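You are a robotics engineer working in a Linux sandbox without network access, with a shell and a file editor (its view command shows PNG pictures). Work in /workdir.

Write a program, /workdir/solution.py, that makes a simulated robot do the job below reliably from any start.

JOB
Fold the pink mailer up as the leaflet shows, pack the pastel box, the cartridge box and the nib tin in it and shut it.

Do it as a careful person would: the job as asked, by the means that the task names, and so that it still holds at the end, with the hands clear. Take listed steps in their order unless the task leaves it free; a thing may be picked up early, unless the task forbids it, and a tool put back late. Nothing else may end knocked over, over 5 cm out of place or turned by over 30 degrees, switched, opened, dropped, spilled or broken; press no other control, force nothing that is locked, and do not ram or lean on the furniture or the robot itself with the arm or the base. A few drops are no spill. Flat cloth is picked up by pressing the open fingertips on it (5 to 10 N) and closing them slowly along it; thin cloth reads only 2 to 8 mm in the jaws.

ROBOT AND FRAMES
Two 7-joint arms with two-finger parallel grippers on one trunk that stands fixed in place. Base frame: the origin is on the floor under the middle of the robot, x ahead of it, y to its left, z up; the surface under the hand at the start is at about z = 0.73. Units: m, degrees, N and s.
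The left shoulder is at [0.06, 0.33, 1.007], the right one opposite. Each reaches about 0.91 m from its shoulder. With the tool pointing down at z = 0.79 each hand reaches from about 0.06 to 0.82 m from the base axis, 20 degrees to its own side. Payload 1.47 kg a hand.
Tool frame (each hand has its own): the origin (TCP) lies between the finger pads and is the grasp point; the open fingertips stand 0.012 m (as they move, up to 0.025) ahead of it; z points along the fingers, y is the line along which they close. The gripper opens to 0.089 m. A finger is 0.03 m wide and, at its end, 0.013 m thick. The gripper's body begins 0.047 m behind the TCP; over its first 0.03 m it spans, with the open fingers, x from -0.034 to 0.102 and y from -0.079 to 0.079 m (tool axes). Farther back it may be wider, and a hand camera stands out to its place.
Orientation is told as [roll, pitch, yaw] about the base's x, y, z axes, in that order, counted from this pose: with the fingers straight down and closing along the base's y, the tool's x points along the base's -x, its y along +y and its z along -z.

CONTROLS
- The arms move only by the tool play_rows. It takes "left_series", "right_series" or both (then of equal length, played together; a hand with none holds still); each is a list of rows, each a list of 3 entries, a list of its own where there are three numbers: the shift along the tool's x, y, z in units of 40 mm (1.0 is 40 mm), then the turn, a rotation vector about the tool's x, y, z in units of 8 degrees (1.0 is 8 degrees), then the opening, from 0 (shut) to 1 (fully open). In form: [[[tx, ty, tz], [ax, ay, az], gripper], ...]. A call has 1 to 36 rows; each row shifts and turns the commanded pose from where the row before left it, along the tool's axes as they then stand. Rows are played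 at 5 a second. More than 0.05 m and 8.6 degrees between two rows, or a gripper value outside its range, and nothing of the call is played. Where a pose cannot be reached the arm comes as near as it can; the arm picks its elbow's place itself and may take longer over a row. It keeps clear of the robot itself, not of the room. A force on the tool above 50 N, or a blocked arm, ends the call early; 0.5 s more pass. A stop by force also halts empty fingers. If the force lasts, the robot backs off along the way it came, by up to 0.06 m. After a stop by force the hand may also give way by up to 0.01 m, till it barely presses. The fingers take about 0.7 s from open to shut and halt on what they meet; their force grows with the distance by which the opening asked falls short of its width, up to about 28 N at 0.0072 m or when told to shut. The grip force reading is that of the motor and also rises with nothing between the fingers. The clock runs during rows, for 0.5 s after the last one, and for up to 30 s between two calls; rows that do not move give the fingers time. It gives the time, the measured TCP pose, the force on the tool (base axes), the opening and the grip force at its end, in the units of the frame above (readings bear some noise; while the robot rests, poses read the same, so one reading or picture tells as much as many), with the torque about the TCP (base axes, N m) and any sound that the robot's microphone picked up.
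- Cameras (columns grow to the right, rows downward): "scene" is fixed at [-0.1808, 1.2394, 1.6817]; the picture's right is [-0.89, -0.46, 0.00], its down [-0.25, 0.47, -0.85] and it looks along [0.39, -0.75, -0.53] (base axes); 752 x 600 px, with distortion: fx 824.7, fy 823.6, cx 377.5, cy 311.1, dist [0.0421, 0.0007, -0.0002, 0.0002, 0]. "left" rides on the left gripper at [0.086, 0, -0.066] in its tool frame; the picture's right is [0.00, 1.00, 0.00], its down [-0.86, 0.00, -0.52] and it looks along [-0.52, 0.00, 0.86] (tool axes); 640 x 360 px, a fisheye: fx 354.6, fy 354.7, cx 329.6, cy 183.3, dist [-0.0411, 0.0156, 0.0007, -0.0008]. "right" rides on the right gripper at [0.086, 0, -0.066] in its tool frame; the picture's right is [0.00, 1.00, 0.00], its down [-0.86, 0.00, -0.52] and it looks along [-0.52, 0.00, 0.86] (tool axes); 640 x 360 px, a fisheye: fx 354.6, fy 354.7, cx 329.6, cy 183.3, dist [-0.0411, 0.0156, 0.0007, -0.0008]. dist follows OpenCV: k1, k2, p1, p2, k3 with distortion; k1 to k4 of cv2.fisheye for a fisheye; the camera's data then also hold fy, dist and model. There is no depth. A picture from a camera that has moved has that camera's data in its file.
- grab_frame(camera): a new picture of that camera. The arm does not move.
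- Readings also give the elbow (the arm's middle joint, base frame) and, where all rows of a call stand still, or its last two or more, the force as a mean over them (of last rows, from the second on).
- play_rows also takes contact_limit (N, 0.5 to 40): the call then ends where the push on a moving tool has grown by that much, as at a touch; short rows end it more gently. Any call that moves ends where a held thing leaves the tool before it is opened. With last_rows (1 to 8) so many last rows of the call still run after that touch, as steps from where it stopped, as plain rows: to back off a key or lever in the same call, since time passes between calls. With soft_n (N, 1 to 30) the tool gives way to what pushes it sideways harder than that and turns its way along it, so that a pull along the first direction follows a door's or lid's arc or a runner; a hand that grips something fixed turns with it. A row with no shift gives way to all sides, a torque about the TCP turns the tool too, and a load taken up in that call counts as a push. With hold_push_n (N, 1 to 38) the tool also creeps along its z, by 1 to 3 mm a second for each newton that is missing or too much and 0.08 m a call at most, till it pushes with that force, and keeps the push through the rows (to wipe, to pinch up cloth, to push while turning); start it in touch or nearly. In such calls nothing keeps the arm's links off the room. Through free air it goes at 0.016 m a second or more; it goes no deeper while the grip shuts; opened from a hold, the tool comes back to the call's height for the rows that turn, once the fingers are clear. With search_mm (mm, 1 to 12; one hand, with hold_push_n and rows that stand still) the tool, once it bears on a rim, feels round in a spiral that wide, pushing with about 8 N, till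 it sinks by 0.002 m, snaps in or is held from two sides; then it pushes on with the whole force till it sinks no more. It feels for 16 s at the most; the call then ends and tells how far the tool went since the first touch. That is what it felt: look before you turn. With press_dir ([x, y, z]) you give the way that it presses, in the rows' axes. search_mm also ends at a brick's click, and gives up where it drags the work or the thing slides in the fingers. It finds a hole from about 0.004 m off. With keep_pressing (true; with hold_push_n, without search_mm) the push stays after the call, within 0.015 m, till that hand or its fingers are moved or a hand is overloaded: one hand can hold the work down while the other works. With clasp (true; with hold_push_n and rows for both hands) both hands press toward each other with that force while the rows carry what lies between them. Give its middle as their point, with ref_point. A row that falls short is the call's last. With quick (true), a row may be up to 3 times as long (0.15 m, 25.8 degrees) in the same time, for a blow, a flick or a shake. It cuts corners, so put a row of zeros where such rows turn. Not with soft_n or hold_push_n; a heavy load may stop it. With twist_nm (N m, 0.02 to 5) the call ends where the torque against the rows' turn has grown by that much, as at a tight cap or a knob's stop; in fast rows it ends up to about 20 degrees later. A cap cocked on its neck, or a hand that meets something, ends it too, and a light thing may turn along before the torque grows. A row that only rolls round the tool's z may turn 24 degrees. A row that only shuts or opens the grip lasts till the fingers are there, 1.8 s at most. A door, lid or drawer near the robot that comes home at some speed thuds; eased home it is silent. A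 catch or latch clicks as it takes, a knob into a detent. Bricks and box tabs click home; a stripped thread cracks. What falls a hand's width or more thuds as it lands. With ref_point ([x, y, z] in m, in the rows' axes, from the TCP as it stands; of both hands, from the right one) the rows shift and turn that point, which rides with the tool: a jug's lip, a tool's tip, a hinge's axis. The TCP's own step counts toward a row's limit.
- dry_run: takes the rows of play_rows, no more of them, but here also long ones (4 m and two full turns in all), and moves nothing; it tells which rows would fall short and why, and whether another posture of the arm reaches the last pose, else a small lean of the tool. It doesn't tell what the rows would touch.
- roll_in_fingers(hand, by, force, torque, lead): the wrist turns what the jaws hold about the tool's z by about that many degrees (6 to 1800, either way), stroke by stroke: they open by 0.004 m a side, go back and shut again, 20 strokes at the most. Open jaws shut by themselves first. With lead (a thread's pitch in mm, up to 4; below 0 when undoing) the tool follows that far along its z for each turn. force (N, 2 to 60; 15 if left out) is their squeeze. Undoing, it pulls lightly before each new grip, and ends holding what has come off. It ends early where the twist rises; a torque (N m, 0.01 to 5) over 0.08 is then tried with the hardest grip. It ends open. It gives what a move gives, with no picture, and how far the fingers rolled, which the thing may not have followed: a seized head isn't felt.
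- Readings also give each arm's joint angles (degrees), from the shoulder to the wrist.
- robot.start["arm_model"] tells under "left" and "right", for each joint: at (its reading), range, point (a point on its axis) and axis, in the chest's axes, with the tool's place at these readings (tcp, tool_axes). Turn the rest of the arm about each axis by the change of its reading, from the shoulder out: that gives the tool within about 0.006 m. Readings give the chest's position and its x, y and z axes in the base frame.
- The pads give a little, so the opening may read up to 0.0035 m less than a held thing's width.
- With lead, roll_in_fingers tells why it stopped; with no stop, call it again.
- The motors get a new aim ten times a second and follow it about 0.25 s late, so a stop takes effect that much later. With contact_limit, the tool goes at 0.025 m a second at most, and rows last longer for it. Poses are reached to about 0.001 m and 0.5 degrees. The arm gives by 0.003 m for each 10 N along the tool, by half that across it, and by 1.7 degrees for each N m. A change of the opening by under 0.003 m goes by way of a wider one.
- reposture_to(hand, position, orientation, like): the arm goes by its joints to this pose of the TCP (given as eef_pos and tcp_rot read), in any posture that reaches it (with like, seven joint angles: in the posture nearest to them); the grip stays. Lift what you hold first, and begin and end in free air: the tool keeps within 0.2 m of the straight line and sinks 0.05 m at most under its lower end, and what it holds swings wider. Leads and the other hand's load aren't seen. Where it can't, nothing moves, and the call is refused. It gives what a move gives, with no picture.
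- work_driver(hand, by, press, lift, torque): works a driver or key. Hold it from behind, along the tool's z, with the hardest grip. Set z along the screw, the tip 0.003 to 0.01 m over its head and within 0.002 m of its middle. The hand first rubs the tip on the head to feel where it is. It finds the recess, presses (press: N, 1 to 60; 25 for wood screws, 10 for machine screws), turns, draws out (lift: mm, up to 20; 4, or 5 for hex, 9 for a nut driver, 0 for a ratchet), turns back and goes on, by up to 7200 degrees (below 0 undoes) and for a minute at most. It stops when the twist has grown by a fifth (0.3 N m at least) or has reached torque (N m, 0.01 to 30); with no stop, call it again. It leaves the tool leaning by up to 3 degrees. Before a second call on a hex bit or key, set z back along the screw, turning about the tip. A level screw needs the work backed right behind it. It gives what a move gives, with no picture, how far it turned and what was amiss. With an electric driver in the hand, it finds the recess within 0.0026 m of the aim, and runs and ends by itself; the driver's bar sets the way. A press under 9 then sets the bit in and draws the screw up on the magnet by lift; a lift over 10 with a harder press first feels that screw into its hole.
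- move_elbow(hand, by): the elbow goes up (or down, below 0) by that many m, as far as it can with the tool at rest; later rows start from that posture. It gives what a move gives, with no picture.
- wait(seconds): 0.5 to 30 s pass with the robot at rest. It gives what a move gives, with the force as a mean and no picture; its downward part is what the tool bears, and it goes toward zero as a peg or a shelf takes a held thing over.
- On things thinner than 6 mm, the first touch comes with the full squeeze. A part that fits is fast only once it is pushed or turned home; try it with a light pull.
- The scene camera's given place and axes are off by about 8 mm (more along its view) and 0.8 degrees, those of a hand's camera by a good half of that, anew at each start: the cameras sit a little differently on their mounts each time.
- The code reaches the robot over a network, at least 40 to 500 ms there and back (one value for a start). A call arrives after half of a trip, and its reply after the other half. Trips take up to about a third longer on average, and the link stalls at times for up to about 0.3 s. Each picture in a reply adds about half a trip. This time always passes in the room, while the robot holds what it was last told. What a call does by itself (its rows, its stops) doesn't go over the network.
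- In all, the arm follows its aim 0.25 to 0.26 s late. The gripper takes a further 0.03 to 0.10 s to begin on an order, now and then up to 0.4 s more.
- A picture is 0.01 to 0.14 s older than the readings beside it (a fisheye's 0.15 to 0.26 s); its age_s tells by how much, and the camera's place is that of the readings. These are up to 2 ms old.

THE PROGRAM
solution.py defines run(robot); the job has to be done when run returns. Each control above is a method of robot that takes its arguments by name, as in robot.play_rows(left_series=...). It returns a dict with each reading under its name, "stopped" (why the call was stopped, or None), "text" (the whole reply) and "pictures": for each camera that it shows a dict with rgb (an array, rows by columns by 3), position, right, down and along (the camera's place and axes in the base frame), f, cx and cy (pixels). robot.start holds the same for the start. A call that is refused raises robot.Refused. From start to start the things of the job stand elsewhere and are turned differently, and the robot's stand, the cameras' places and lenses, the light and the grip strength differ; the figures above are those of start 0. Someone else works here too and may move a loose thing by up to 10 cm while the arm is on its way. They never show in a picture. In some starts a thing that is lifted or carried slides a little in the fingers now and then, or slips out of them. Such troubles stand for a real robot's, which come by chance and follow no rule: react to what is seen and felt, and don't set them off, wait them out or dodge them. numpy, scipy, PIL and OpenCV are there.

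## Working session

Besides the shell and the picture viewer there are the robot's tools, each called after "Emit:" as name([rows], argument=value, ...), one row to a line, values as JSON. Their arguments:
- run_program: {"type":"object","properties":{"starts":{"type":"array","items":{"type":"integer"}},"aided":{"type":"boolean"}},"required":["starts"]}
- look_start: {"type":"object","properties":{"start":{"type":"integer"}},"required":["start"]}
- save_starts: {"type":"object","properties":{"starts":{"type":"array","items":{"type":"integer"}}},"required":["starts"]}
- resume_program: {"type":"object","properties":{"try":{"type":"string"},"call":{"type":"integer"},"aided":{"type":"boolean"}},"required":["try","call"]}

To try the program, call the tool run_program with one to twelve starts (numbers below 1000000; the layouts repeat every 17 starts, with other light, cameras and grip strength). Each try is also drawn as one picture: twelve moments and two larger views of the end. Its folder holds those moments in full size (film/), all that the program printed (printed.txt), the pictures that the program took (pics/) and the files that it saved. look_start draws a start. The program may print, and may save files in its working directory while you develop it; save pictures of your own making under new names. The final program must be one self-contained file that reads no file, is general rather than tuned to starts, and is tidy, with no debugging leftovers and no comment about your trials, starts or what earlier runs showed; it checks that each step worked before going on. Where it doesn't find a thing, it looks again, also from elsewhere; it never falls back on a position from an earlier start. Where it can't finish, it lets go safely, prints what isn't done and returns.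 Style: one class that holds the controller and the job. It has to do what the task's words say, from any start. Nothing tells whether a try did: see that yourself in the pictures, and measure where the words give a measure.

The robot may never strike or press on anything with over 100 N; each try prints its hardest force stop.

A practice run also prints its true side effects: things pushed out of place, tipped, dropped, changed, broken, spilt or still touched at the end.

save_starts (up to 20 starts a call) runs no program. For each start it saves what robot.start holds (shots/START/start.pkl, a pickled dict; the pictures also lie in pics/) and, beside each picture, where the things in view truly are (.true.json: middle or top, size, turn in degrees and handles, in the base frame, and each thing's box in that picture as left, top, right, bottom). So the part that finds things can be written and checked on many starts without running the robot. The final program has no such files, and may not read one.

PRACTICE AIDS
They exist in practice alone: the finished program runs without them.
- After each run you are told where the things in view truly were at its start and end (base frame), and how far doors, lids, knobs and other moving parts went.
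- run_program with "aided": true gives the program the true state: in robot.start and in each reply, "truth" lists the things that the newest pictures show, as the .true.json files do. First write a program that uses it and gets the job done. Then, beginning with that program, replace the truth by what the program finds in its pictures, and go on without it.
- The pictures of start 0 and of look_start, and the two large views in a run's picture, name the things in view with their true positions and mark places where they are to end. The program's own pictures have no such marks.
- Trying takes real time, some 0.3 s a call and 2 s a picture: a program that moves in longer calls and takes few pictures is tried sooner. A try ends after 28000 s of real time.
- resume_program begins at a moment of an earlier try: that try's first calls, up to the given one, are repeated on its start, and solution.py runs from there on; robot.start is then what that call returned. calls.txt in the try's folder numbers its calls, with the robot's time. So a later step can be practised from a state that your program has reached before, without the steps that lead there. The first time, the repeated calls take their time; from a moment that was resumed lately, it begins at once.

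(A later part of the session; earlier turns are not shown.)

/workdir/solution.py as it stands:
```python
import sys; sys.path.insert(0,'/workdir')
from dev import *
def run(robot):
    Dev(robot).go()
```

```bash
cd /workdir; for r in runs/112_*; do echo $r; grep -E '^(MARK|!)' $r/log.txt | cut -c1-170 | head -20; done
```

```text
runs/112_start0
MARK after prepare call 64 t 158.0 wall 118
!  81 left let_go:872<fold_walls:1126 stopped in row 6 (left hand): the held thing left the tool; the commanded pose is now the measured one
!  104 left let_go:872<fold_walls:1132 stopped in row 7 (left hand): the held thing left the tool; the commanded pose is now the measured one
MARK after fold_walls call 126 t 303.7 wall 244
MARK after fold_ears call 162 t 390.3 wall 318
!  177 right let_go:872<fold_sides:1161 stopped in row 6 (right hand): the held thing left the tool; the commanded pose is now the measured one
!  OVERRIDE
!  OVERRIDE
MARK after fold_sides call 241 t 588.3 wall 497
!  OVERRIDE
!  OVERRIDE
!  LOST
!  OVERRIDE
MARK after fold_lid_flaps call 288 t 718.0 wall 604
!  302 left stow:730<pack:1212 stopped in row 10 (left hand): the force on the tool passed its limit at 58 N (the readings are from after the stop); the commanded pose is
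!  303 left set_down:691<stow:731 stopped in row 6 (right hand): the held thing left the tool; the commanded pose is now the measured one
!  305 left set_down:691<stow:731 stopped in row 7 (left hand): the force on the tool passed its limit at 60 N (the readings are from after the stop); the commanded pose 
!  306 left stow:733<pack:1212 stopped in row 5 (left hand): the force on the tool passed its limit at 62 N (the readings are from after the stop); the commanded pose is 
!  307 left stow:735<pack:1212 stopped in row 8 (left hand): the force on the tool passed its limit at 57 N (the readings are from after the stop); the commanded pose is 
!  322 left stow:730<pack:1212 left hand out of reach, approached as far as the arm can: row 12 (row 12: the arm would meet the other arm; short by 0.015 m and 0.0 degree
runs/112_start1
!  14 left fly:377<pick:671 left hand out of reach, approached as far as the arm can: row 6 (row 6: the arm is stretched; short by 0.004 m and 1.0 degrees)
!  20 left fly:377<park:710 left hand out of reach, approached as far as the arm can: row 1 (row 1: the arm is stretched; short by 0.006 m and 4.0 degrees)
MARK after prepare call 119 t 310.7 wall 215
!  136 left let_go:872<fold_walls:1126 stopped in row 7 (left hand): the held thing left the tool; the commanded pose is now the measured one
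MARK after fold_walls call 168 t 430.3 wall 314
MARK after fold_ears call 204 t 519.2 wall 384
!  220 right let_go:872<fold_sides:1161 stopped in row 6 (right hand): the held thing left the tool; the commanded pose is now the measured one
!  228 right clamp_ears:983<fold_sides:1163 right hand out of reach, approached as far as the arm can: row 2 (row 2: the arm would meet the other arm; short by 0.014 m an
!  240 left latch_side:1025<fold_sides:1164 left hand out of reach, approached as far as the arm can: row 9 (row 9: the arm would meet the other arm; short by 0.026 m and
!  OVERRIDE
MARK after fold_sides call 283 t 714.6 wall 564
!  OVERRIDE
!  310 right fly:377<fold_lid_flaps:1195 right hand out of reach, approached as far as the arm can: row 15 (row 15: the arm would meet the other arm; short by 0.012 m and
!  LOST
!  OVERRIDE
MARK after fold_lid_flaps call 322 t 825.0 wall 650
!  OVERRIDE
!  336 left stow:730<pack:1212 stopped in row 17 (right hand): the held thing left the tool; the commanded pose is now the measured one
!  339 left set_down:691<stow:731 stopped in row 8 (right hand): the held thing left the tool; the commanded pose is now the measured one
!  363 left fly:377<pack:1214 heard: thud
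runs/112_start14
MARK after prepare call 70 t 165.6 wall 130
!  109 left let_go:872<fold_walls:1132 stopped in row 7 (left hand): the held thing left the tool; the commanded pose is now the measured one
MARK after fold_walls call 125 t 290.0 wall 241
MARK after fold_ears call 161 t 370.9 wall 310
!  OVERRIDE
!  OVERRIDE
!  OVERRIDE
!  OVERRIDE
!  OVERRIDE
MARK after fold_sides call 235 t 548.9 wall 470
!  LOST
!  OVERRIDE
MARK after fold_lid_flaps call 274 t 662.0 wall 561
!  OVERRIDE
!  OVERRIDE
!  OVERRIDE
!  OVERRIDE
MARK after pack call 327 t 783.7 wall 654
!  332 left shut_lid:1096<shut:1218 stopped in row 9 (right hand): the held thing left the tool; the commanded pose is now the measured one
!  335 left shut_lid:1101<shut:1218 stopped in row 7 (left hand): the held thing left the tool; the commanded pose is now the measured one
runs/112_start16
!  46 right push_blank:835<place_blank:759 stopped in row 7 (right hand): the force on the tool passed its limit at 50 N (the readings are from after the stop); the comma
!  48 right push_blank:838<place_blank:759 stopped in row 26 (right hand): the force on the tool passed its limit at 50 N (the readings are from after the stop); the comm
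!  56 right press:402<push_blank:836 stopped in row 3 (right hand): the force on the tool passed its limit at 50 N (the readings are from after the stop); the commanded p
!  66 right push_blank:838<place_blank:759 stopped in row 10 (right hand): the force on the tool passed its limit at 50 N (the readings are from after the stop); the comm
!  67 right push_blank:840<place_blank:759 stopped in row 10 (right hand): the force on the tool passed its limit at 50 N (the readings are from after the stop); the comm
!  73 right push_blank:838<place_blank:759 stopped in row 24 (right hand): the force on the tool passed its limit at 50 N (the readings are from after the stop); the comm
!  102 right push_blank:835<place_blank:759 stopped in row 7 (right hand): the force on the tool passed its limit at 50 N (the readings are from after the stop); the comm
!  103 right press:402<push_blank:836 stopped in row 4 (right hand): the force on the tool passed its limit at 50 N (the readings are from after the stop); the commanded 
!  112 right push_blank:838<place_blank:759 stopped in row 14 (right hand): the force on the tool passed its limit at 50 N (the readings are from after the stop); the com
!  119 right push_blank:838<place_blank:759 stopped in row 4 (right hand): the force on the tool passed its limit at 50 N (the readings are from after the stop); the comm
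!  120 right push_blank:840<place_blank:759 stopped in row 17 (right hand): the force on the tool passed its limit at 50 N (the readings are from after the stop); the com
!  125 right push_blank:838<place_blank:759 stopped in row 31 (right hand): the force on the tool passed its limit at 50 N (the readings are from after the stop); the com
!  143 right push_blank:838<place_blank:759 stopped in row 30 (right hand): the force on the tool passed its limit at 50 N (the readings are from after the stop); the com
!  144 right push_blank:840<place_blank:759 stopped in row 16 (right hand): the force on the tool passed its limit at 50 N (the readings are from after the stop); the com
!  195 right push_blank:838<place_blank:759 stopped in row 32 (right hand): the force on the tool passed its limit at 50 N (the readings are from after the stop); the com
!  196 right push_blank:840<place_blank:759 stopped in row 24 (right hand): the force on the tool passed its limit at 50 N (the readings are from after the stop); the com
!  215 right push_blank:838<place_blank:759 stopped in row 6 (right hand): the force on the tool passed its limit at 50 N (the readings are from after the stop); the comm
!  216 right push_blank:840<place_blank:759 stopped in row 7 (right hand): the force on the tool passed its limit at 50 N (the readings are from after the stop); the comm
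!  306 right push_blank:835<place_blank:759 stopped in row 2 (right hand): the force on the tool passed its limit at 53 N (the readings are from after the stop); the comm
!  315 right push_blank:838<place_blank:759 stopped in row 32 (right hand): the force on the tool passed its limit at 50 N (the readings are from after the stop); the com
runs/112_start5
!  44 left fly:377<make_way:593 left hand out of reach, approached as far as the arm can: row 4 (row 4: the arm is stretched; short by 0.025 m and 0.0 degrees)
!  50 left fly:377<make_way:593 left hand out of reach, approached as far as the arm can: row 1 (row 1: the arm is stretched; short by 0.02 m and 0.0 degrees)
!  Traceback (most recent call last):
runs/112_start7
MARK after prepare call 80 t 210.1 wall 152
!  99 left let_go:872<fold_walls:1126 stopped in row 6 (left hand): the held thing left the tool; the commanded pose is now the measured one
!  123 left let_go:872<fold_walls:1132 stopped in row 6 (left hand): the held thing left the tool; the commanded pose is now the measured one
MARK after fold_walls call 145 t 360.7 wall 277
MARK after fold_ears call 185 t 454.2 wall 354
!  OVERRIDE
!  OVERRIDE
MARK after fold_sides call 260 t 646.1 wall 519
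!  OVERRIDE
!  285 left hold_side:1034<fold_lid_flaps:1194 stopped in row 9 (left hand): the force on the tool passed its limit at 54 N (the readings are from after the stop); the co
!  OVERRIDE
MARK after fold_lid_flaps call 299 t 765.3 wall 612
!  320 left stow:730<pack:1212 stopped in row 10 (left hand): the held thing left the tool; the commanded pose is now the measured one
!  322 left stow:730<pack:1212 stopped in row 5 (left hand): the force on the tool passed its limit at 57 N (the readings are from after the stop); the commanded pose is 
!  326 left stow:737<pack:1212 stopped in row 4 (right hand): the held thing left the tool; the commanded pose is now the measured one
!  328 left stow:737<pack:1212 stopped in row 3 (left hand): the held thing left the tool; the commanded pose is now the measured one
!  LOST
!  OVERRIDE
!  OVERRIDE
!  OVERRIDE
```

```bash
cd /workdir; grep -E '^(SEE|THING|PUSH|MARK|!  [LO])' runs/112_start0/log.txt | cut -c1-230 | head -62
```

```text
SEE 12 r calibrate:541<survey:560 [ 335.5 -126.1 -102.9] err [ 0.7 -0.7  0. ] q=0.99/0.3 
THING 12 pastel box survey:562<prepare:1225 [496.2 162.   69. ] 0.95 ([0.499, 0.161, 0.739], -111.0, 0)
THING 12 cartridge box survey:562<prepare:1225 [598.7 105.4  66.7] 0.97 ([0.599, 0.105, 0.738], -114.0, 0)
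THING 12 nib tin survey:562<prepare:1225 [302.1 188.2 122.6] 0.90 ([0.302, 0.188, 0.738], -58.0, 0)
THING 15 cartridge box pick:671<park:709 [598.5 104.8  66.3] 0.96 ([0.599, 0.105, 0.738], -114.0, 0)
THING 23 cartridge box park:712<clear_site:702 [630.4 230.1  90.2] 0.97 ([0.632, 0.23, 0.738], 90.0, 0)
THING 25 pastel box pick:671<park:709 [497.8 159.2  69.1] 0.96 ([0.499, 0.161, 0.739], -111.0, 0)
THING 33 pastel box park:712<clear_site:702 [516.8 268.8  90.1] 0.96 ([0.518, 0.267, 0.739], 90.0, 0)
THING 35 nib tin pick:671<park:709 [300.2 189.6 121. ] 0.92 ([0.302, 0.188, 0.738], -58.0, 0)
THING 43 nib tin park:712<clear_site:702 [529.7 366.   88.9] 0.90 ([0.531, 0.363, 0.738], -90.0, 0)
PUSH ('right', 46, np.float64(104.0)) [322.9 -34.3 -89.5]
SEE 51 r track_blank:767<place_blank:760 [323.1 -27.3 -90.1] err [ 0.3 -0.9 -0.1] q=1.00/0.2 
SEE 63 r calibrate:541<prepare:1229 [322.9 -27.3 -90. ] err [ 0.5 -1.1 -0. ] q=0.99/0.2 
MARK after prepare call 64 t 158.0 wall 118
SEE 66 r fold_walls:1122 [323.2 -27.1 -90. ] err [ 0.3 -0.8 -0. ] q=0.99/0.2 
SEE 72 r fold_walls:1124 [323.3 -27.2 -90. ] err [ 0.2 -0.7  0. ] q=0.98/0.2 
SEE 80 r fold_walls:1125 [325.  -27.8 -88.8] err [-0.1 -1.   0.1] q=0.77/0.2 fw=73/75 lfe=/-7
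SEE 85 l fold_walls:1127 [325.2 -27.5 -88.8] err [ 0.2 -0.8  0. ] q=0.83/0.2 fw=74/75 rfe=/-7 lfe=/-7
SEE 91 r bring_box:1119<fold_walls:1128 [391.7 -23.5 -89.8] err [ 0.4 -0.6  0. ] q=0.83/0.2 fw=73/75 rfe=/-7 lfe=/-7
SEE 97 r fold_walls:1130 [390.4 -23.8 -89.5] err [ 0.4 -0.6  0.2] q=0.79/0.2 fw=73/75 lfe=/-7
SEE 116 r fold_walls:1136 [390.  -24.2 -89.9] err [ 0.2 -1.1  0.4] q=0.74/0.3 fw=73/75 bw=72/74 l=6/ rfe=/-7 rbe=5/ lfe=/-7 lbe=/-5
SEE 119 l fold_walls:1138 [390.3 -24.  -90.2] err [-0.  -0.7 -0.2] q=0.79/0.2 fw=74/ bw=69/ l=15/ rfe=/-7 rbe=7/6 lfe=/-7
SEE 125 r bring_box:1119<fold_walls:1139 [479.2 -23.6 -89.9] err [-0.4 -0.8  0.1] q=0.78/0.2 fw=73/75 bw=67/70 l=15/0 rfe=/-7 rbe=5/6 lfe=/-7
MARK after fold_walls call 126 t 303.7 wall 244
SEE 132 r fold_ears:1144 [478.9 -24.6 -89.7] err [ 0.1 -2.1  0.4] q=0.72/0.3 fw=74/75 bw=67/70 l=2/0 rfe=/-7 rbe=4/ lfe=/-7 lbe=/-5
SEE 137 r fold_ears:1147 [479.2 -24.5 -89.6] err [ 0.1 -1.7  0.5] q=0.75/0.3 fw=74/75 bw=55/61 l=0/0 rfe=/-7 rbe=91/79 lfe=/-7 lbe=/-5
SEE 142 r fold_ears:1150 [484.7 -24.2 -87.5] err [ 0.4 -0.4 -0. ] q=0.92/0.2 fw=73/75 bw=61/61 l=0/0 rfe=94/92 rbe=78/ lfe=/-7 lbe=/-5
SEE 145 l fold_ears:1153 [484.1 -23.4 -87.5] err [ 0.3 -0.7 -0.1] q=0.83/0.2 fw=74/ bw=57/ l=6/0 rfe=93/92 rbe=75/78 lfe=/-7
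SEE 151 l fold_ears:1144 [484.2 -23.3 -87.5] err [ 0.3 -0.8 -0.2] q=0.82/0.3 fw=74/75 bw=55/61 l=8/0 rfe=92/92 rbe=74/78 lfe=/-7
SEE 156 l fold_ears:1147 [484.1 -23.3 -87.6] err [ 0.1 -1.8 -0.1] q=0.83/0.3 fw=74/75 bw=58/62 l=7/0 rfe=90/92 rbe=73/78 lfe=/-7 lbe=91/79
SEE 161 l fold_ears:1150 [488.5 -24.9 -89. ] err [ 0.9 -0.4  0.1] q=0.96/0.3 fw=73/75 bw=62/62 l=-0/0 rfe=90/92 rbe=78/78 lfe=93/92 lbe=77/79
MARK after fold_ears call 162 t 390.3 wall 318
SEE 174 l fold_sides:1158 [487.6 -25.2 -89.1] err [ 0.6 -1.4  0.2] q=0.87/0.6 fw=74/75 bw=59/62 l=-1/0 rfe=91/92 rbe=75/78 lfe=96/92 lbe=78/79 low=34/ lwt=34/ liw=81/
SEE 181 r fold_sides:1162 [487.3 -26.  -88.9] err [-0.3 -1.8  0.3] q=0.90/0.3 fw=74/75 bw=58/62 l=-2/0 rfe=90/92 rbe=75/78 lfe=94/88 lbe=79/88 low=69/87 lwt=74/8 liw=87/121
SEE 203 l fold_sides:1166 [489.6 -22.5 -85.6] err [ 0.6 -1.6  0.3] q=0.94/0.4 fw=77/78 bw=74/76 l=1/0 rfe=90/87 rbe=74/79 lfe=100/ lbe=88/ low=80/ lwt=83/30 liw=97/75
SEE 206 r fold_sides:1168 [489.  -21.9 -85.7] err [-0.2 -2.   0.4] q=0.92/0.3 fw=75/ bw=73/ l=5/ rfe=90/87 rbe=75/78 lfe=95/88 lbe=85/79 low=61/51 lwt=24/30 liw=84/75
SEE 212 r fold_sides:1170 [489.5 -22.2 -85.8] err [ 0.2 -1.9  0.5] q=0.96/0.3 fw=75/75 bw=71/74 l=11/0 rfe=90/87 rbe=75/78 lfe=91/88 lbe=85/79 low=56/48 lwt=24/31 liw=75/84
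SEE 223 r fold_sides:1173 [489.8 -22.3 -86.2] err [ 0.4 -2.2 -0. ] q=0.90/0.5 fw=75/75 bw=69/72 l=-3/0 rfe=95/88 rbe=75/79 row=37/ rwt=25/ riw=71/ lfe=88/88 lbe=85/79 low=61/48 lwt=24/31 liw=84/84
SEE 233 r fold_sides:1177 [493.8 -40.4 -85.5] err [18.6 -1.5  0.3] q=0.64/0.4 fw=73/75 bw=69/69 l=-3/0 rfe=96/86 rbe=76/79 row=69/ rwt=80/ riw=97/ lfe=88/88 lbe=85/78 low=43/48 lwt=24/31 liw=84/84
SEE 235 r fold_sides:1177 [490.1 -23.1 -85.3] err [ 1.1 -3.9  0.5] q=0.90/0.6 fw=76/75 bw=64/69 l=-1/0 rfe=100/86 rbe=76/79 row=50/ rwt=99/ riw=107/ lfe=86/88 lbe=85/78 low=42/48 lwt=24/31 liw=84/84
!  OVERRIDE
SEE 238 l fold_sides:1179 [490.3 -22.6 -86. ] err [ 0.6 -2.7  0.1] q=0.70/0.5 fw=76/75 bw=65/ l=1/0 rfe=86/ rbe=77/ row=61/ rwt=73/27 riw=104/70 lfe=89/88 lbe=85/78 low=48/48 lwt=17/30 liw=81/75
SEE 240 l fold_sides:1179 [488.4 -22.9 -86.2] err [ 0.6 -5.  -0.3] q=0.76/0.5 fw=78/ bw=62/ l=9/ rfe=84/86 rbe=76/ row=70/50 rwt=51/27 riw=104/70 lfe=94/88 lbe=85/ low=49/48 lwt=9/30 liw=79/75
!  OVERRIDE
MARK after fold_sides call 241 t 588.3 wall 497
SEE 246 l fold_lid_flaps:1183 [496.   -2.  -96.3] err [ 39.2   3.5 -10.3] q=0.65/0.7 fw=72/64 bw=36/ l=0/ rfe=88/72 rbe=74/71 row=18/24 rwt=43/14 riw=87/76 lfe=95/88 lbe=85/ low=60/48 lwt=29/30 liw=79/75
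SEE 248 l fold_lid_flaps:1183 [488.6 -10.7 -95.1] err [49.2 -4.5 -9. ] q=0.50/2.3 fw=72/64 bw=28/70 l=1/0 rfe=87/72 rbe=77/71 row=2/24 rwt=49/13 riw=92/77 lfe=98/ lbe=85/ low=53/ lwt=27/30 liw=79/75
SEE 250 l fold_lid_flaps:1183 [492.5 -21.4 -87.7] err [60.2 -1.3 -1.6] q=0.73/1.1 fw=65/64 bw=49/70 l=9/0 rfe=87/72 rbe=90/71 row=-8/24 rwt=52/13 riw=96/77 lfe=100/ lbe=85/ low=47/ lwt=16/30 liw=77/75
!  OVERRIDE
SEE 264 l fold_lid_flaps:1193 [486.4  44.1 -85.8] err [-0.1 -1.6  0.2] q=0.84/0.6 fw=64/ bw=71/ l=53/44 t=64/-25 rfe=65/72 rbe=71/ row=19/ rwt=10/20 riw=73/66 lfe=105/88 lbe=85/ low=45/45 lwt=21/51 liw=84/58 lwi=99/7
SEE 269 r fold_lid_flaps:1195 [476.7  20.4 -93. ] err [-19.6   1.3   2.1] q=0.62/1.1 fw=72/75 bw=73/ l=32/44 t=-25/ rfe=66/72 rbe=71/ row=21/ rwt=20/ riw=72/66 lfe=90/45 lbe=92/68 low=44/15 lwt=50/56 liw=56/66 lwi=36/7
SEE 271 r fold_lid_flaps:1195 [477.9  22.2 -94. ] err [-21.1   2.2   0.8] q=0.66/0.9 fw=71/75 bw=73/80 l=38/44 t=-25/-24 rfe=68/ rbe=71/ row=19/ rwt=5/ riw=51/ lfe=90/44 lbe=105/68 low=42/15 lwt=50/55 liw=56/66 lwi=36/7
SEE 273 r fold_lid_flaps:1195 [475.9  20.2 -90.6] err [-19.2  -0.4   3.5] q=0.79/0.9 fw=76/75 bw=69/80 l=43/44 t=-25/-24 rfe=71/ rbe=71/ row=27/ rwt=-0/ riw=46/ lfe=88/42 lbe=109/68 low=2/15 lwt=67/53 liw=69/67 lwi=29/7
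!  OVERRIDE
SEE 283 r fold_lid_flaps:1201 [450.2 -25.7 -93.4] err [  4.5 -12.3   4.6] q=0.49/0.6 fw=83/ bw=66/ l=44/36 t=-22/-24 rfe=72/74 rbe=71/78 row=24/ rwt=5/ riw=49/54 rwi=94/-1 lfe=36/ lbe=64/ low=8/ lwt=59/16 liw=74/50 lwi=7/7
SEE 285 r fold_lid_flaps:1201 [450.1 -26.2 -91.6] err [  4.9 -12.2   6.4] q=0.55/0.6 fw=85/ bw=45/ l=73/ t=-3/-24 rfe=73/ rbe=72/ row=26/ rwt=6/ riw=43/ rwi=92/-1 lfe=34/62 lbe=68/68 low=-3/27 lwt=62/16 liw=76/50 lwi=-8/7
SEE 287 r fold_lid_flaps:1201 [450.3 -25.1 -92.2] err [  3.8 -12.2   5.7] q=0.68/0.6 fw=85/ bw=45/ l=72/ t=-7/ rfe=74/ rbe=72/ row=16/ rwt=15/ riw=56/ rwi=96/ lfe=35/62 lbe=72/68 low=-10/27 lwt=64/16 liw=76/50 lwi=-5/7
!  LOST
!  OVERRIDE
MARK after fold_lid_flaps call 288 t 718.0 wall 604
SEE 294 l pack:1205 [ 484.   -13.2 -117.7] err [ 1.6 -0.6  0.2] q=0.72/0.6 fw=66/64 bw=72/75 l=69/73 t=-5/-24 rfe=76/74 rbe=72/78 row=14/14 rwt=18/21 riw=56/54 rwi=96/12 lfe=64/62 lbe=66/ low=28/ lwt=23/ liw=43/ lwi=15/
THING 296 pastel box pick:671<pack:1210 [517.7 264.6  90.1] 0.96 ([0.518, 0.267, 0.739], 90.0, 0)
```

```bash
cd /workdir; cat runs/056*/solution.py; cut -c1-190 runs/056*/printed.txt | tail -28; sed -n '/^SEE 97/,/^SEE 116/p' runs/112_start0/log.txt | cut -c1-220
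```

```text
import sys; sys.path.insert(0,'/workdir')
from dev import *
def run(robot):
    s=Dev(robot); h='right'; s.locate()
    s.pin_floor('left',25,-5); s.locate()
    g=s.pinch_ear(h)
    if s.measured(h).gap<1.5: return
    s.let_go('left'); s.hold('left',stance(s.half('left'),(172,0,CARD),0,(12,0)),110)
    s.crank_back(h,g); s.let_go('left'); s.locate()
    s.mark('walls')
    s.pin_floor('left'); s.locate()
    s.fold_ear(h,1,86); s.locate(h,False)
    s.fold_ear(h,-1,84); s.aside(h); s.locate(h)
    s.let_go('left'); s.locate()
    s.mark('right ears')
restored 0.6
   at [386.6 -26.4] -89.8 tilt 0 t=148 lfe=-9 rfe=-9
   at [387.  -26.6] -89.9 tilt 0 t=157 fw=82 lfe=-9
   preload r tip [ -2.6   1.  -20.1] err [1.5 1.2 2.4] gap 57.2/3 F [5.8 0.9 2.8]
   grip r tip [-0.9  1.5 22.6] err [-1.   1.6  2.7] gap 3.0/25 F [ 2.5  1.4 -0. ]
None
   (150, -36) r tip [-11.6 -14.3  24.7] err [2.  0.6 3.2] gap 4.7/26 F [1.4 0.8 4.3]
   at [387.  -24.2] -90.0 tilt 1 t=195 lbe=-16 lfe=-8 liw=2 low=-4 rbe=-37 rfe=-8 (bw~145)
None
   (164, -38) r tip [-15.9 -14.6  23. ] err [ 2.2 -0.2  5.2] gap 11.1/28 F [ 2.8 -2.6  9.6]
   at [385.  -24.4] -90.8 tilt 0 t=197 lbe=-24 lfe=-8 rbe=-33 rfe=-8 (bw~147)
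None
   (106, -12) r tip [ -0.8 -16.8  24. ] err [1.5 1.4 0.8] gap 2.9/25 F [-0.8  1.2 -0.6]
   at [388. -24.] -90.0 tilt 2 t=201 lbe=-9 lfe=-8 liw=4 low=-9 lwt=3 rbe=-13 rfe=-8 row=2 (bw~105)
   at [387.7 -24.3] -89.8 tilt 0 t=213 lbe=-9 lfe=-8 (bw~82)
MARK walls 215.3
   at [388.  -24.8] -90.0 tilt 0 t=224 bw=81 fw=82 lbe=-9 lfe=-8 rbe=2 rfe=-8
   ear r tip [-20.7 -17.1  14. ] err [0.3 1.4 1. ] gap 0.2/22 F [ 0.1 -0.4  0.1]
   at [388.  -24.8] -90.0 tilt 0 t=234 bw=72 fw=82 lbe=-9 lfe=-8 rbe=159 rfe=-8
   at [388.  -24.8] -90.0 tilt 0 t=237 bw=71 fw=82 lbe=-9 lfe=-8 rbe=86
   ear r tip [-20.  -19.1  12.9] err [ 1.  -0.6 -0.1] gap 0.2/22 F [-0.  -1.  -0.3]
   at [388.1 -24.8] -89.8 tilt 0 t=246 bw=71 fw=72 lbe=-9 lfe=-8 rbe=86 rfe=162
   at [388.  -24.8] -90.0 tilt 0 t=252 bw=67 fw=72 lbe=-9 lfe=-8 rbe=67 rfe=87
   at [388. -24.] -90.0 tilt 0 t=258 lbe=-9 lfe=-8 rbe=67 (bw~67)
MARK right ears 259.4
SEE 97 r fold_walls:1130 [390.4 -23.8 -89.5] err [ 0.4 -0.6  0.2] q=0.79/0.2 fw=73/75 lfe=/-7
  98 r t=233 fly:377<meet_edge:854 tip=[110.3  68.4  20.2] err=[ 0.2 -2.6 -0.3] F=[ 0.3 -0.5 -0.1] gap=56.3 q=[-104, -24, 130, 133, 39, 36, -4] el=1257 oF=[-0.7  0.2 28. ]
  99 r t=236 meet_edge:855<pinch_ear:897 tip=[111.3  70.6   1.7] err=[ 1.  -0.1  2. ] F=[ 0.3 -1.8  6.7] gap=57.3 q=[-106, -28, 133, 132, 43, 34, -7] el=1249 oF=[-1.1 -0.3 28.4]
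  100 r t=238 meet_edge:856<pinch_ear:897 tip=[101.7  72.    2. ] err=[2.3 1.3 2.3] F=[ 3.  -0.7  5.9] gap=57.5 q=[-105, -28, 133, 131, 43, 35, -6] el=1246 oF=[-1.3 -0.2 28.2]
  101 r t=240 meet_edge:863<pinch_ear:897 tip=[100.4  72.2   2. ] err=[3.3 1.5 1.6] F=[ 5.9 -1.   4. ] gap=57.9 q=[-105, -29, 133, 131, 43, 35, -6] el=1249 oF=[-1.  -0.2 28.2]
  102 r t=244 pinch_ear:898<fold_walls:1131 tip=[60.4 71.  22.2] err=[ 0.4 -0.4  0.4] F=[ 1.1 -0.5  0.3] gap=55.9 q=[-125, -46, 140, 95, 39, 82, 0] el=1182 oF=[-2.  -1.5 29.3]
  103 r t=247 pinch_ear:901<fold_walls:1131 tip=[84.7 70.3 20.8] err=[-0.3 -0.6  0.9] F=[1.3 0.5 1.8] gap=2.9 q=[-124, -46, 138, 96, 37, 83, 0] el=1182 oF=[-1.2 -0.4 28.1]
!  104 left let_go:872<fold_walls:1132 stopped in row 7 (left hand): the held thing left the tool; the commanded pose is now the measured one
  104 l t=249 let_go:872<fold_walls:1132 tip=[-42.8  30.4   9.9] err=[0. 0. 0.] F=[-0.1  0.3  0.4] gap=11.9 q=[-25, 34, 54, 137, -12, 16, 124] el=1233 oF=[-0.  -1.8  3. ]
  105 r t=250 let_go:872<fold_walls:1132 tip=[84.6 70.9 21. ] err=[-0.4  0.1  1.1] F=[-0.1 -3.1  3.5] gap=3.3 q=[-125, -46, 140, 96, 36, 82, 0] el=1185 oF=[0.  0.6 0.8]
  106 l t=251 let_go:872<fold_walls:1132 tip=[-44.5  30.9  74.9] err=[-0.8 -0.6 -1.8] F=[-0.4  0.1 -0.1] gap=11.6 q=[-39, 27, 71, 137, -5, 25, 122] el=1261 oF=[-0.3  0.7  3.4]
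  107 l t=255 fly:377<hold:387 tip=[-171.9   -1.    23. ] err=[ 0.1 -0.8  0.4] F=[-0.5  0.5  0.3] gap=0.2 q=[-21, 4, 47, 153, 22, 21, 95] el=1296 oF=[-0.6 -1.7  3.4]
  108 l t=257 hold:388<fold_walls:1133 tip=[-173.2   -1.     5.3] err=[-0.3  0.5  7.7] F=[-1.6 -7.9 23.6] gap=0.2 q=[-19, 9, 43, 153, 16, 17, 99] el=1289 oF=[-0.3  0.3  3.4]
  109 l t=258 hold:392<fold_walls:1133 tip=[-173.1   -1.     5.2] err=[0.1 2.3 9.1] F=[-0.1 -6.5 27.1] gap=0.2 q=[-19, 9, 44, 153, 16, 16, 99] el=1290 oF=[0.2 0.6 2.6]
  110 l t=260 hold:392<fold_walls:1133 tip=[-173.1   -1.     5.2] err=[0.1 3.8 9.4] F=[-1.  -4.3 25.7] gap=0.2 q=[-19, 9, 44, 153, 16, 16, 99] el=1290 oF=[0.6 0.6 3. ]
  111 r t=268 crank_back:914<fold_walls:1134 tip=[101.5  33.4  22. ] err=[1.8 0.2 2.2] F=[0.3 4.2 1.1] gap=7.7 q=[-149, -41, 145, 145, -72, -68, -75] el=1200 oF=[ 0.4 -2.5 23.8]
  112 r t=271 crank_back:915<fold_walls:1134 tip=[103.2  48.   23.1] err=[-0.1  1.3  0. ] F=[-0.7 -1.  -3.1] gap=3.2 q=[-158, -58, 147, 117, -91, -84, -8] el=1127 oF=[-2.3 -2.5 25.2]
  113 r t=274 crank_back:918<fold_walls:1134 tip=[215.3  48.4 243.6] err=[-0.1 -0.1  3.9] F=[-0.8  0.5 -0.1] gap=30.0 q=[-169, -30, 141, 110, -117, -95, 14] el=1241 oF=[-1.7 -2.7 24.4]
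  114 r t=278 crank_back:919<fold_walls:1134 tip=[250.    0.1 230. ] err=[-0.   0.1 -0. ] F=[-0.5  0.3 -0.4] gap=30.0 q=[8, -26, 1, 139, 1, 67, 98] el=1291 oF=[-0.9 -1.6 25.6]
  115 r t=281 fly:377<fold_walls:1136 tip=[139.  -72.8 196.8] err=[-1.  -2.8 -0.4] F=[-0.3 -0.2  0. ] gap=88.6 q=[9, -33, 22, 150, 13, 62, 146] el=1280 oF=[-1.  -2.1 25. ]
SEE 116 r fold_walls:1136 [390.  -24.2 -89.9] err [ 0.2 -1.1  0.4] q=0.74/0.3 fw=73/75 bw=72/74 l=6/ rfe=/-7 rbe=5/ lfe=/-7 lbe=/-5
```

```bash
cd /workdir; for r in 075 087 091; do echo == $r; tail -n +3 runs/$r*/solution.py; grep -E '^   at|MARK' runs/$r*/printed.txt | cut -c1-170; done
```

```text
== 075
def run(robot):
    s=Dev(robot); h='right'; s.locate(h)
    s.slide_box(h,inner(s.table,480,-25,-90)); s.aside(h); s.locate(h)
    s.pin_floor('left'); s.locate(h)
    s.fold_back_ear(h); s.fold_front_ear(h); s.aside(h); s.let_go('left'); s.locate(h); s.mark('right ears')
    s.pin_floor('right',x=32); h='left'; s.locate(h)
    s.fold_back_ear(h); s.fold_front_ear(h); s.square_back(h); s.locate(h)
    s.raise_side(h); s.let_go('right'); s.locate('right'); s.mark('raised')
    s.clamp_ears('right'); s.roll_side(h); s.unclamp('right'); s.locate('left'); s.mark('left done')
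    if s.truth.get('left wall top',{'now':0})['now']<75: return
    s.pin_floor('left',x=28,lean=20); h='right'; s.locate(h)
    s.raise_side(h); s.roll_side(h); s.let_go('left'); s.locate('left'); s.locate('right'); s.mark('sides done')
   at [387.  -24.7] -90.0 tilt 0 t=214 lbe=-9 lfe=-8 (bw~81)
   at [481. -25.] -90.0 tilt 0 t=231 lfe=-8 rfe=-8 (bw~78)
   at [481. -25.] -89.8 tilt 0 t=240 bw=78 fw=82 lbe=-9 lfe=-8 rfe=-8
   at [481. -25.] -90.0 tilt 0 t=248 bw=70 fw=82 lbe=-9 lfe=-8 rbe=156 rfe=-8
   at [483.  -24.8] -88.8 tilt 0 t=260 bw=70 fw=86 lbe=-9 lfe=-8 rbe=84 rfe=172
   at [483. -24.] -89.0 tilt 0 t=272 lbe=-9 lfe=-8 rbe=84 rfe=93 (bw~69)
MARK right ears 274.3
   at [484.1 -24. ] -88.9 tilt 0 t=283 bw=70 fw=82 lbe=-9 lfe=-8 rbe=84 rfe=93
   at [484.  -24.2] -88.8 tilt 0 t=291 bw=74 fw=82 lbe=156 lfe=-8 rbe=84 rfe=93
   at [485.8 -24.8] -89.7 tilt 0 t=302 bw=74 fw=86 lbe=84 lfe=171 rbe=84 rfe=93
   at [486.  -24.6] -89.9 tilt 0 t=311 bw=87 fw=82 lbe=84 llw=31 rbe=84 rfe=93 rlw=-6
   at [485.9 -24.8] -89.8 tilt 0 t=314 bw=82 fw=82 lbe=84 lfe=93 llw=12 rbe=84 rfe=93
   at [486.2 -25. ] -89.8 tilt 0 t=331 bw=82 fw=82 lbe=84 lfe=93 liw=76 low=5 lwt=10 rbe=84 rfe=93
   at [486.2 -25. ] -89.8 tilt 0 t=336 bw=81 fw=82 lbe=88 lfe=93 liw=39 llw=12 low=86 lwt=2 rbe=84 rfe=93
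   at [485.7 -25. ] -89.8 tilt 0 t=346 lbe=84 lfe=93 liw=39 llw=12 low=42 (bw~81)
MARK raised 347.9
   at [489.2 -25. ] -89.7 tilt 0 t=359 bw=92 fw=92 liw=39 llw=12 rbe=90 rfe=90
   at [494.2 -31. ] -92.2 tilt 0 t=376 fw=93 lbe=89 lfe=93 liw=42 llw=92 low=83 lwt=61 rbe=93 rfe=93 (bw~89)
   at [494.7 -31. ] -92.2 tilt 0 t=384 fw=92 lbe=89 lfe=93 liw=14 llw=92 low=80 lwt=92 rbe=93 rfe=92 (bw~89)
   at [495.  -30.4] -91.9 tilt 0 t=387 fw=92 lbe=89 lfe=93 liw=24 llw=92 low=82 lwt=87 rbe=92 rfe=91 (bw~89)
   at [495.  -30.4] -91.9 tilt 0 t=387 fw=92 lbe=89 lfe=93 liw=24 llw=92 low=82 lwt=87 rbe=92 rfe=91 (bw~89)
== 087
def run(robot):
    s=Dev(robot); h='left'; s.locate('left')
    s.pin_floor('right',x=32); s.locate('left')
    s.fold_back_ear(h); s.locate(h); s.fold_front_ear(h); s.locate(h)
    s.raise_side(h); s.locate(h); s.mark('raised')
    s.roll_side(h); s.let_go('right'); s.locate('right'); s.clamp_ears('right'); s.locate(h,False); s.mark('clamped'); s.latch_side(h); s.unclamp('right'); s.locate('left'); s.mark('left done')
    if s.truth.get('left wall top',{'now':0})['now']<75: return
    s.pin_floor('left',x=28,lean=20); h='right'; s.locate(h)
    s.raise_side(h); s.roll_side(h); s.latch_side(h); s.let_go('left'); s.locate('left'); s.locate('right'); s.mark('sides done')
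   at [483. -24.] -89.0 tilt 0 t=274 lbe=-9 lfe=-8 rbe=83 rfe=93 (bw~68)
   at [484. -24.] -88.8 tilt 0 t=283 bw=69 fw=82 lfe=-8 rbe=83 rfe=93
   at [488. -26.] -91.2 tilt 0 t=291 bw=75 fw=82 lbe=142 lfe=-8 rbe=83 rfe=93
   at [488. -26.] -91.2 tilt 0 t=295 bw=75 fw=82 lbe=75 lfe=-8 rbe=83 rfe=93
   at [489.  -26.4] -91.9 tilt 0 t=303 bw=75 fw=84 lbe=75 lfe=171 rbe=83 rfe=93
   at [489.7 -25.8] -92.9 tilt 0 t=306 bw=75 fw=82 lbe=75 lfe=93 rbe=83 rfe=93
   at [490.  -26.4] -93.1 tilt 0 t=325 bw=75 fw=82 lbe=75 lfe=93 liw=75 low=5 lwt=11 rbe=83 rfe=93
   at [490.  -26.4] -93.1 tilt 0 t=331 bw=74 fw=82 lbe=87 lfe=93 liw=40 low=83 lwt=3 rbe=83 rfe=93
   at [489.9 -26.5] -93.1 tilt 0 t=335 bw=74 fw=82 lfe=93 liw=40 rbe=83 rfe=93
MARK raised 336.5
   at [490.  -26.2] -93.1 tilt 0 t=346 bw=73 fw=81 lbe=90 lfe=93 liw=117 low=90 lwt=9 rbe=83 rfe=93
   at [490. -27.] -93.2 tilt 0 t=351 bw=73 fw=81 lbe=89 lfe=93 liw=119 low=88 lwt=8 rfe=93
   at [490.  -26.9] -93.2 tilt 0 t=362 fw=92 lbe=89 lfe=93 liw=120 low=89 lwt=7 rbe=91 rfe=91 (bw~83)
   at [490.3 -27. ] -93.4 tilt 0 t=366 lbe=89 lfe=93 liw=120 low=89 lwt=7 rbe=90 rfe=90 (bw~81)
   at [490.7 -26.3] -92.9 tilt 0 t=372 lbe=89 lfe=93 liw=119 low=90 lwt=7 rbe=91 rfe=91 (bw~85)
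   at [490.7 -26.3] -92.9 tilt 0 t=372 lbe=89 lfe=93 liw=119 low=90 lwt=7 rbe=91 rfe=91 (bw~85)
MARK clamped 374.7
   at [493. -26.] -93.9 tilt 0 t=379 lbe=90 lfe=90 liw=124 low=91 lwt=54 rbe=91 rfe=90 (bw~86)
   at [493. -26.] -93.9 tilt 0 t=382 lbe=90 lfe=90 liw=114 low=90 lwt=66 rbe=90 rfe=90 (bw~86)
   at [492.7 -25.7] -93.7 tilt 0 t=386 lbe=89 lfe=90 liw=93 low=89 lwt=77 rbe=90 rfe=90 (bw~86)
   at [492.9 -24.1] -93.0 tilt 0 t=405 liw=76 lwt=41 rbe=83 rfe=90 (bw~81)
MARK left done 406.8
== 091
def run(robot):
    s=Dev(robot); h='left'; s.locate(h,False)
    s.roll_side(h); s.let_go('right'); s.locate('right'); s.clamp_ears('right'); s.locate(h,False); s.mark('clamped'); s.latch_side(h); s.unclamp('right'); s.locate('left'); s.mark('left done')
    if s.truth.get('left wall top',{'now':0})['now']<75: return
    s.pin_floor('left',x=28,lean=20); h='right'; s.locate(h)
    s.raise_side(h); s.roll_side(h); s.latch_side(h); s.let_go('left'); s.locate('left'); s.locate('right'); s.mark('sides done')
   at [489.9 -26.8] -93.1 tilt 0 t=336 bw=73 fw=82 lbe=76 lfe=92 liw=40 rbe=83 rfe=93
   at [490.  -26.6] -93.1 tilt 0 t=347 bw=72 fw=82 lbe=89 lfe=92 liw=119 low=88 lwt=9 rbe=83 rfe=93
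   at [490.1 -27.5] -93.1 tilt 0 t=353 bw=72 fw=82 lbe=88 lfe=92 liw=121 low=87 lwt=8 rfe=93
   at [489.7 -28. ] -93.4 tilt 0 t=365 lbe=89 lfe=89 liw=123 low=86 lwt=7 rbe=83 rfe=93 (bw~84)
   at [489.2 -28. ] -93.7 tilt 0 t=370 fw=82 lbe=89 lfe=89 liw=122 low=86 lwt=7 rbe=83 rfe=90 (bw~83)
   at [489. -28.] -93.2 tilt 0 t=373 lbe=89 lfe=89 liw=122 low=86 lwt=7 rbe=90 rfe=90 (bw~82)
   at [490. -27.] -93.2 tilt 0 t=382 lbe=89 lfe=89 liw=121 low=87 lwt=7 rbe=92 rfe=92 (bw~86)
   at [490. -27.] -93.2 tilt 0 t=382 lbe=89 lfe=89 liw=121 low=87 lwt=7 rbe=91 rfe=92 (bw~86)
MARK clamped 384.0
   at [492. -25.] -93.9 tilt 0 t=387 lbe=90 lfe=90 liw=125 low=91 lwt=52 rbe=90 rfe=90 (bw~87)
   at [492. -25.] -93.9 tilt 0 t=393 lbe=90 lfe=90 liw=119 low=90 lwt=59 rbe=90 rfe=90 (bw~86)
   at [492. -26.] -93.9 tilt 0 t=398 lbe=89 lfe=89 liw=94 low=90 lwt=86 rbe=91 rfe=91 (bw~87)
   at [490.9 -24.1] -93.0 tilt 0 t=414 lwt=87 rbe=84 rfe=91 (bw~87)
MARK left done 415.8
   at [487.8 -23.4] -92.9 tilt 0 t=426 bw=83 fw=82 lfe=90 liw=94 low=89 lwt=85 rbe=83 rfe=91
   at [487.8 -23. ] -93.0 tilt 0 t=442 bw=83 fw=82 lfe=89 liw=94 low=89 lwt=85 rbe=83 rfe=91 riw=76 row=4 rwt=11
   at [487.8 -23. ] -93.0 tilt 0 t=447 bw=83 fw=82 lfe=89 liw=94 low=89 lwt=85 rbe=88 rfe=91 riw=40 row=84 rwt=2
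   at [487.8 -23.1] -93.0 tilt 0 t=459 bw=83 lbe=89 lfe=89 liw=94 low=89 lwt=85 rbe=90 rfe=91 riw=119 row=90 rwt=8
   at [488.3 -25.5] -92.1 tilt 0 t=465 bw=83 lbe=89 lfe=89 liw=94 low=89 lwt=85 rbe=90 rfe=90 riw=123 row=90 rwt=55
   at [488.8 -24.8] -92.2 tilt 0 t=470 bw=83 lbe=89 lfe=89 liw=94 low=89 lwt=85 rbe=89 rfe=90 riw=99 row=90 rwt=81
   at [489. -25.] -92.0 tilt 0 t=483 lbe=89 lfe=89 liw=94 low=89 lwt=85 rwt=81 (bw~84)
   at [489. -25.] -92.0 tilt 0 t=483 lfe=89 liw=94 low=89 lwt=85 rwt=81 (bw~84)
MARK sides done 485.7
```

```bash
cd /workdir; ls; wc -l job.py dev.py; ls runs | tail -12; df -h /workdir | tail -1; free -m
```

```text
__pycache__
aims
cam.py
core.py
dev.py
geo0.py
job.py
job_v1.py
kin.py
lib.py
mont.py
off.py
pics
push.py
runs
rv.py
shots
solution.py
st.py
start0
t0.py
t1.py
t2.py
v
 1232 job.py
   93 dev.py
 1325 total
110_start0
110_start1
110_start16
110_start5
111_start16
111_start5
112_start0
112_start1
112_start14
112_start16
112_start5
112_start7
/dev/vda        252G  1.8G   80G   3% /
               total        used        free      shared  buff/cache   available
Mem:            3987         268        3796          13          93        3718
Swap:              0           0           0
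```

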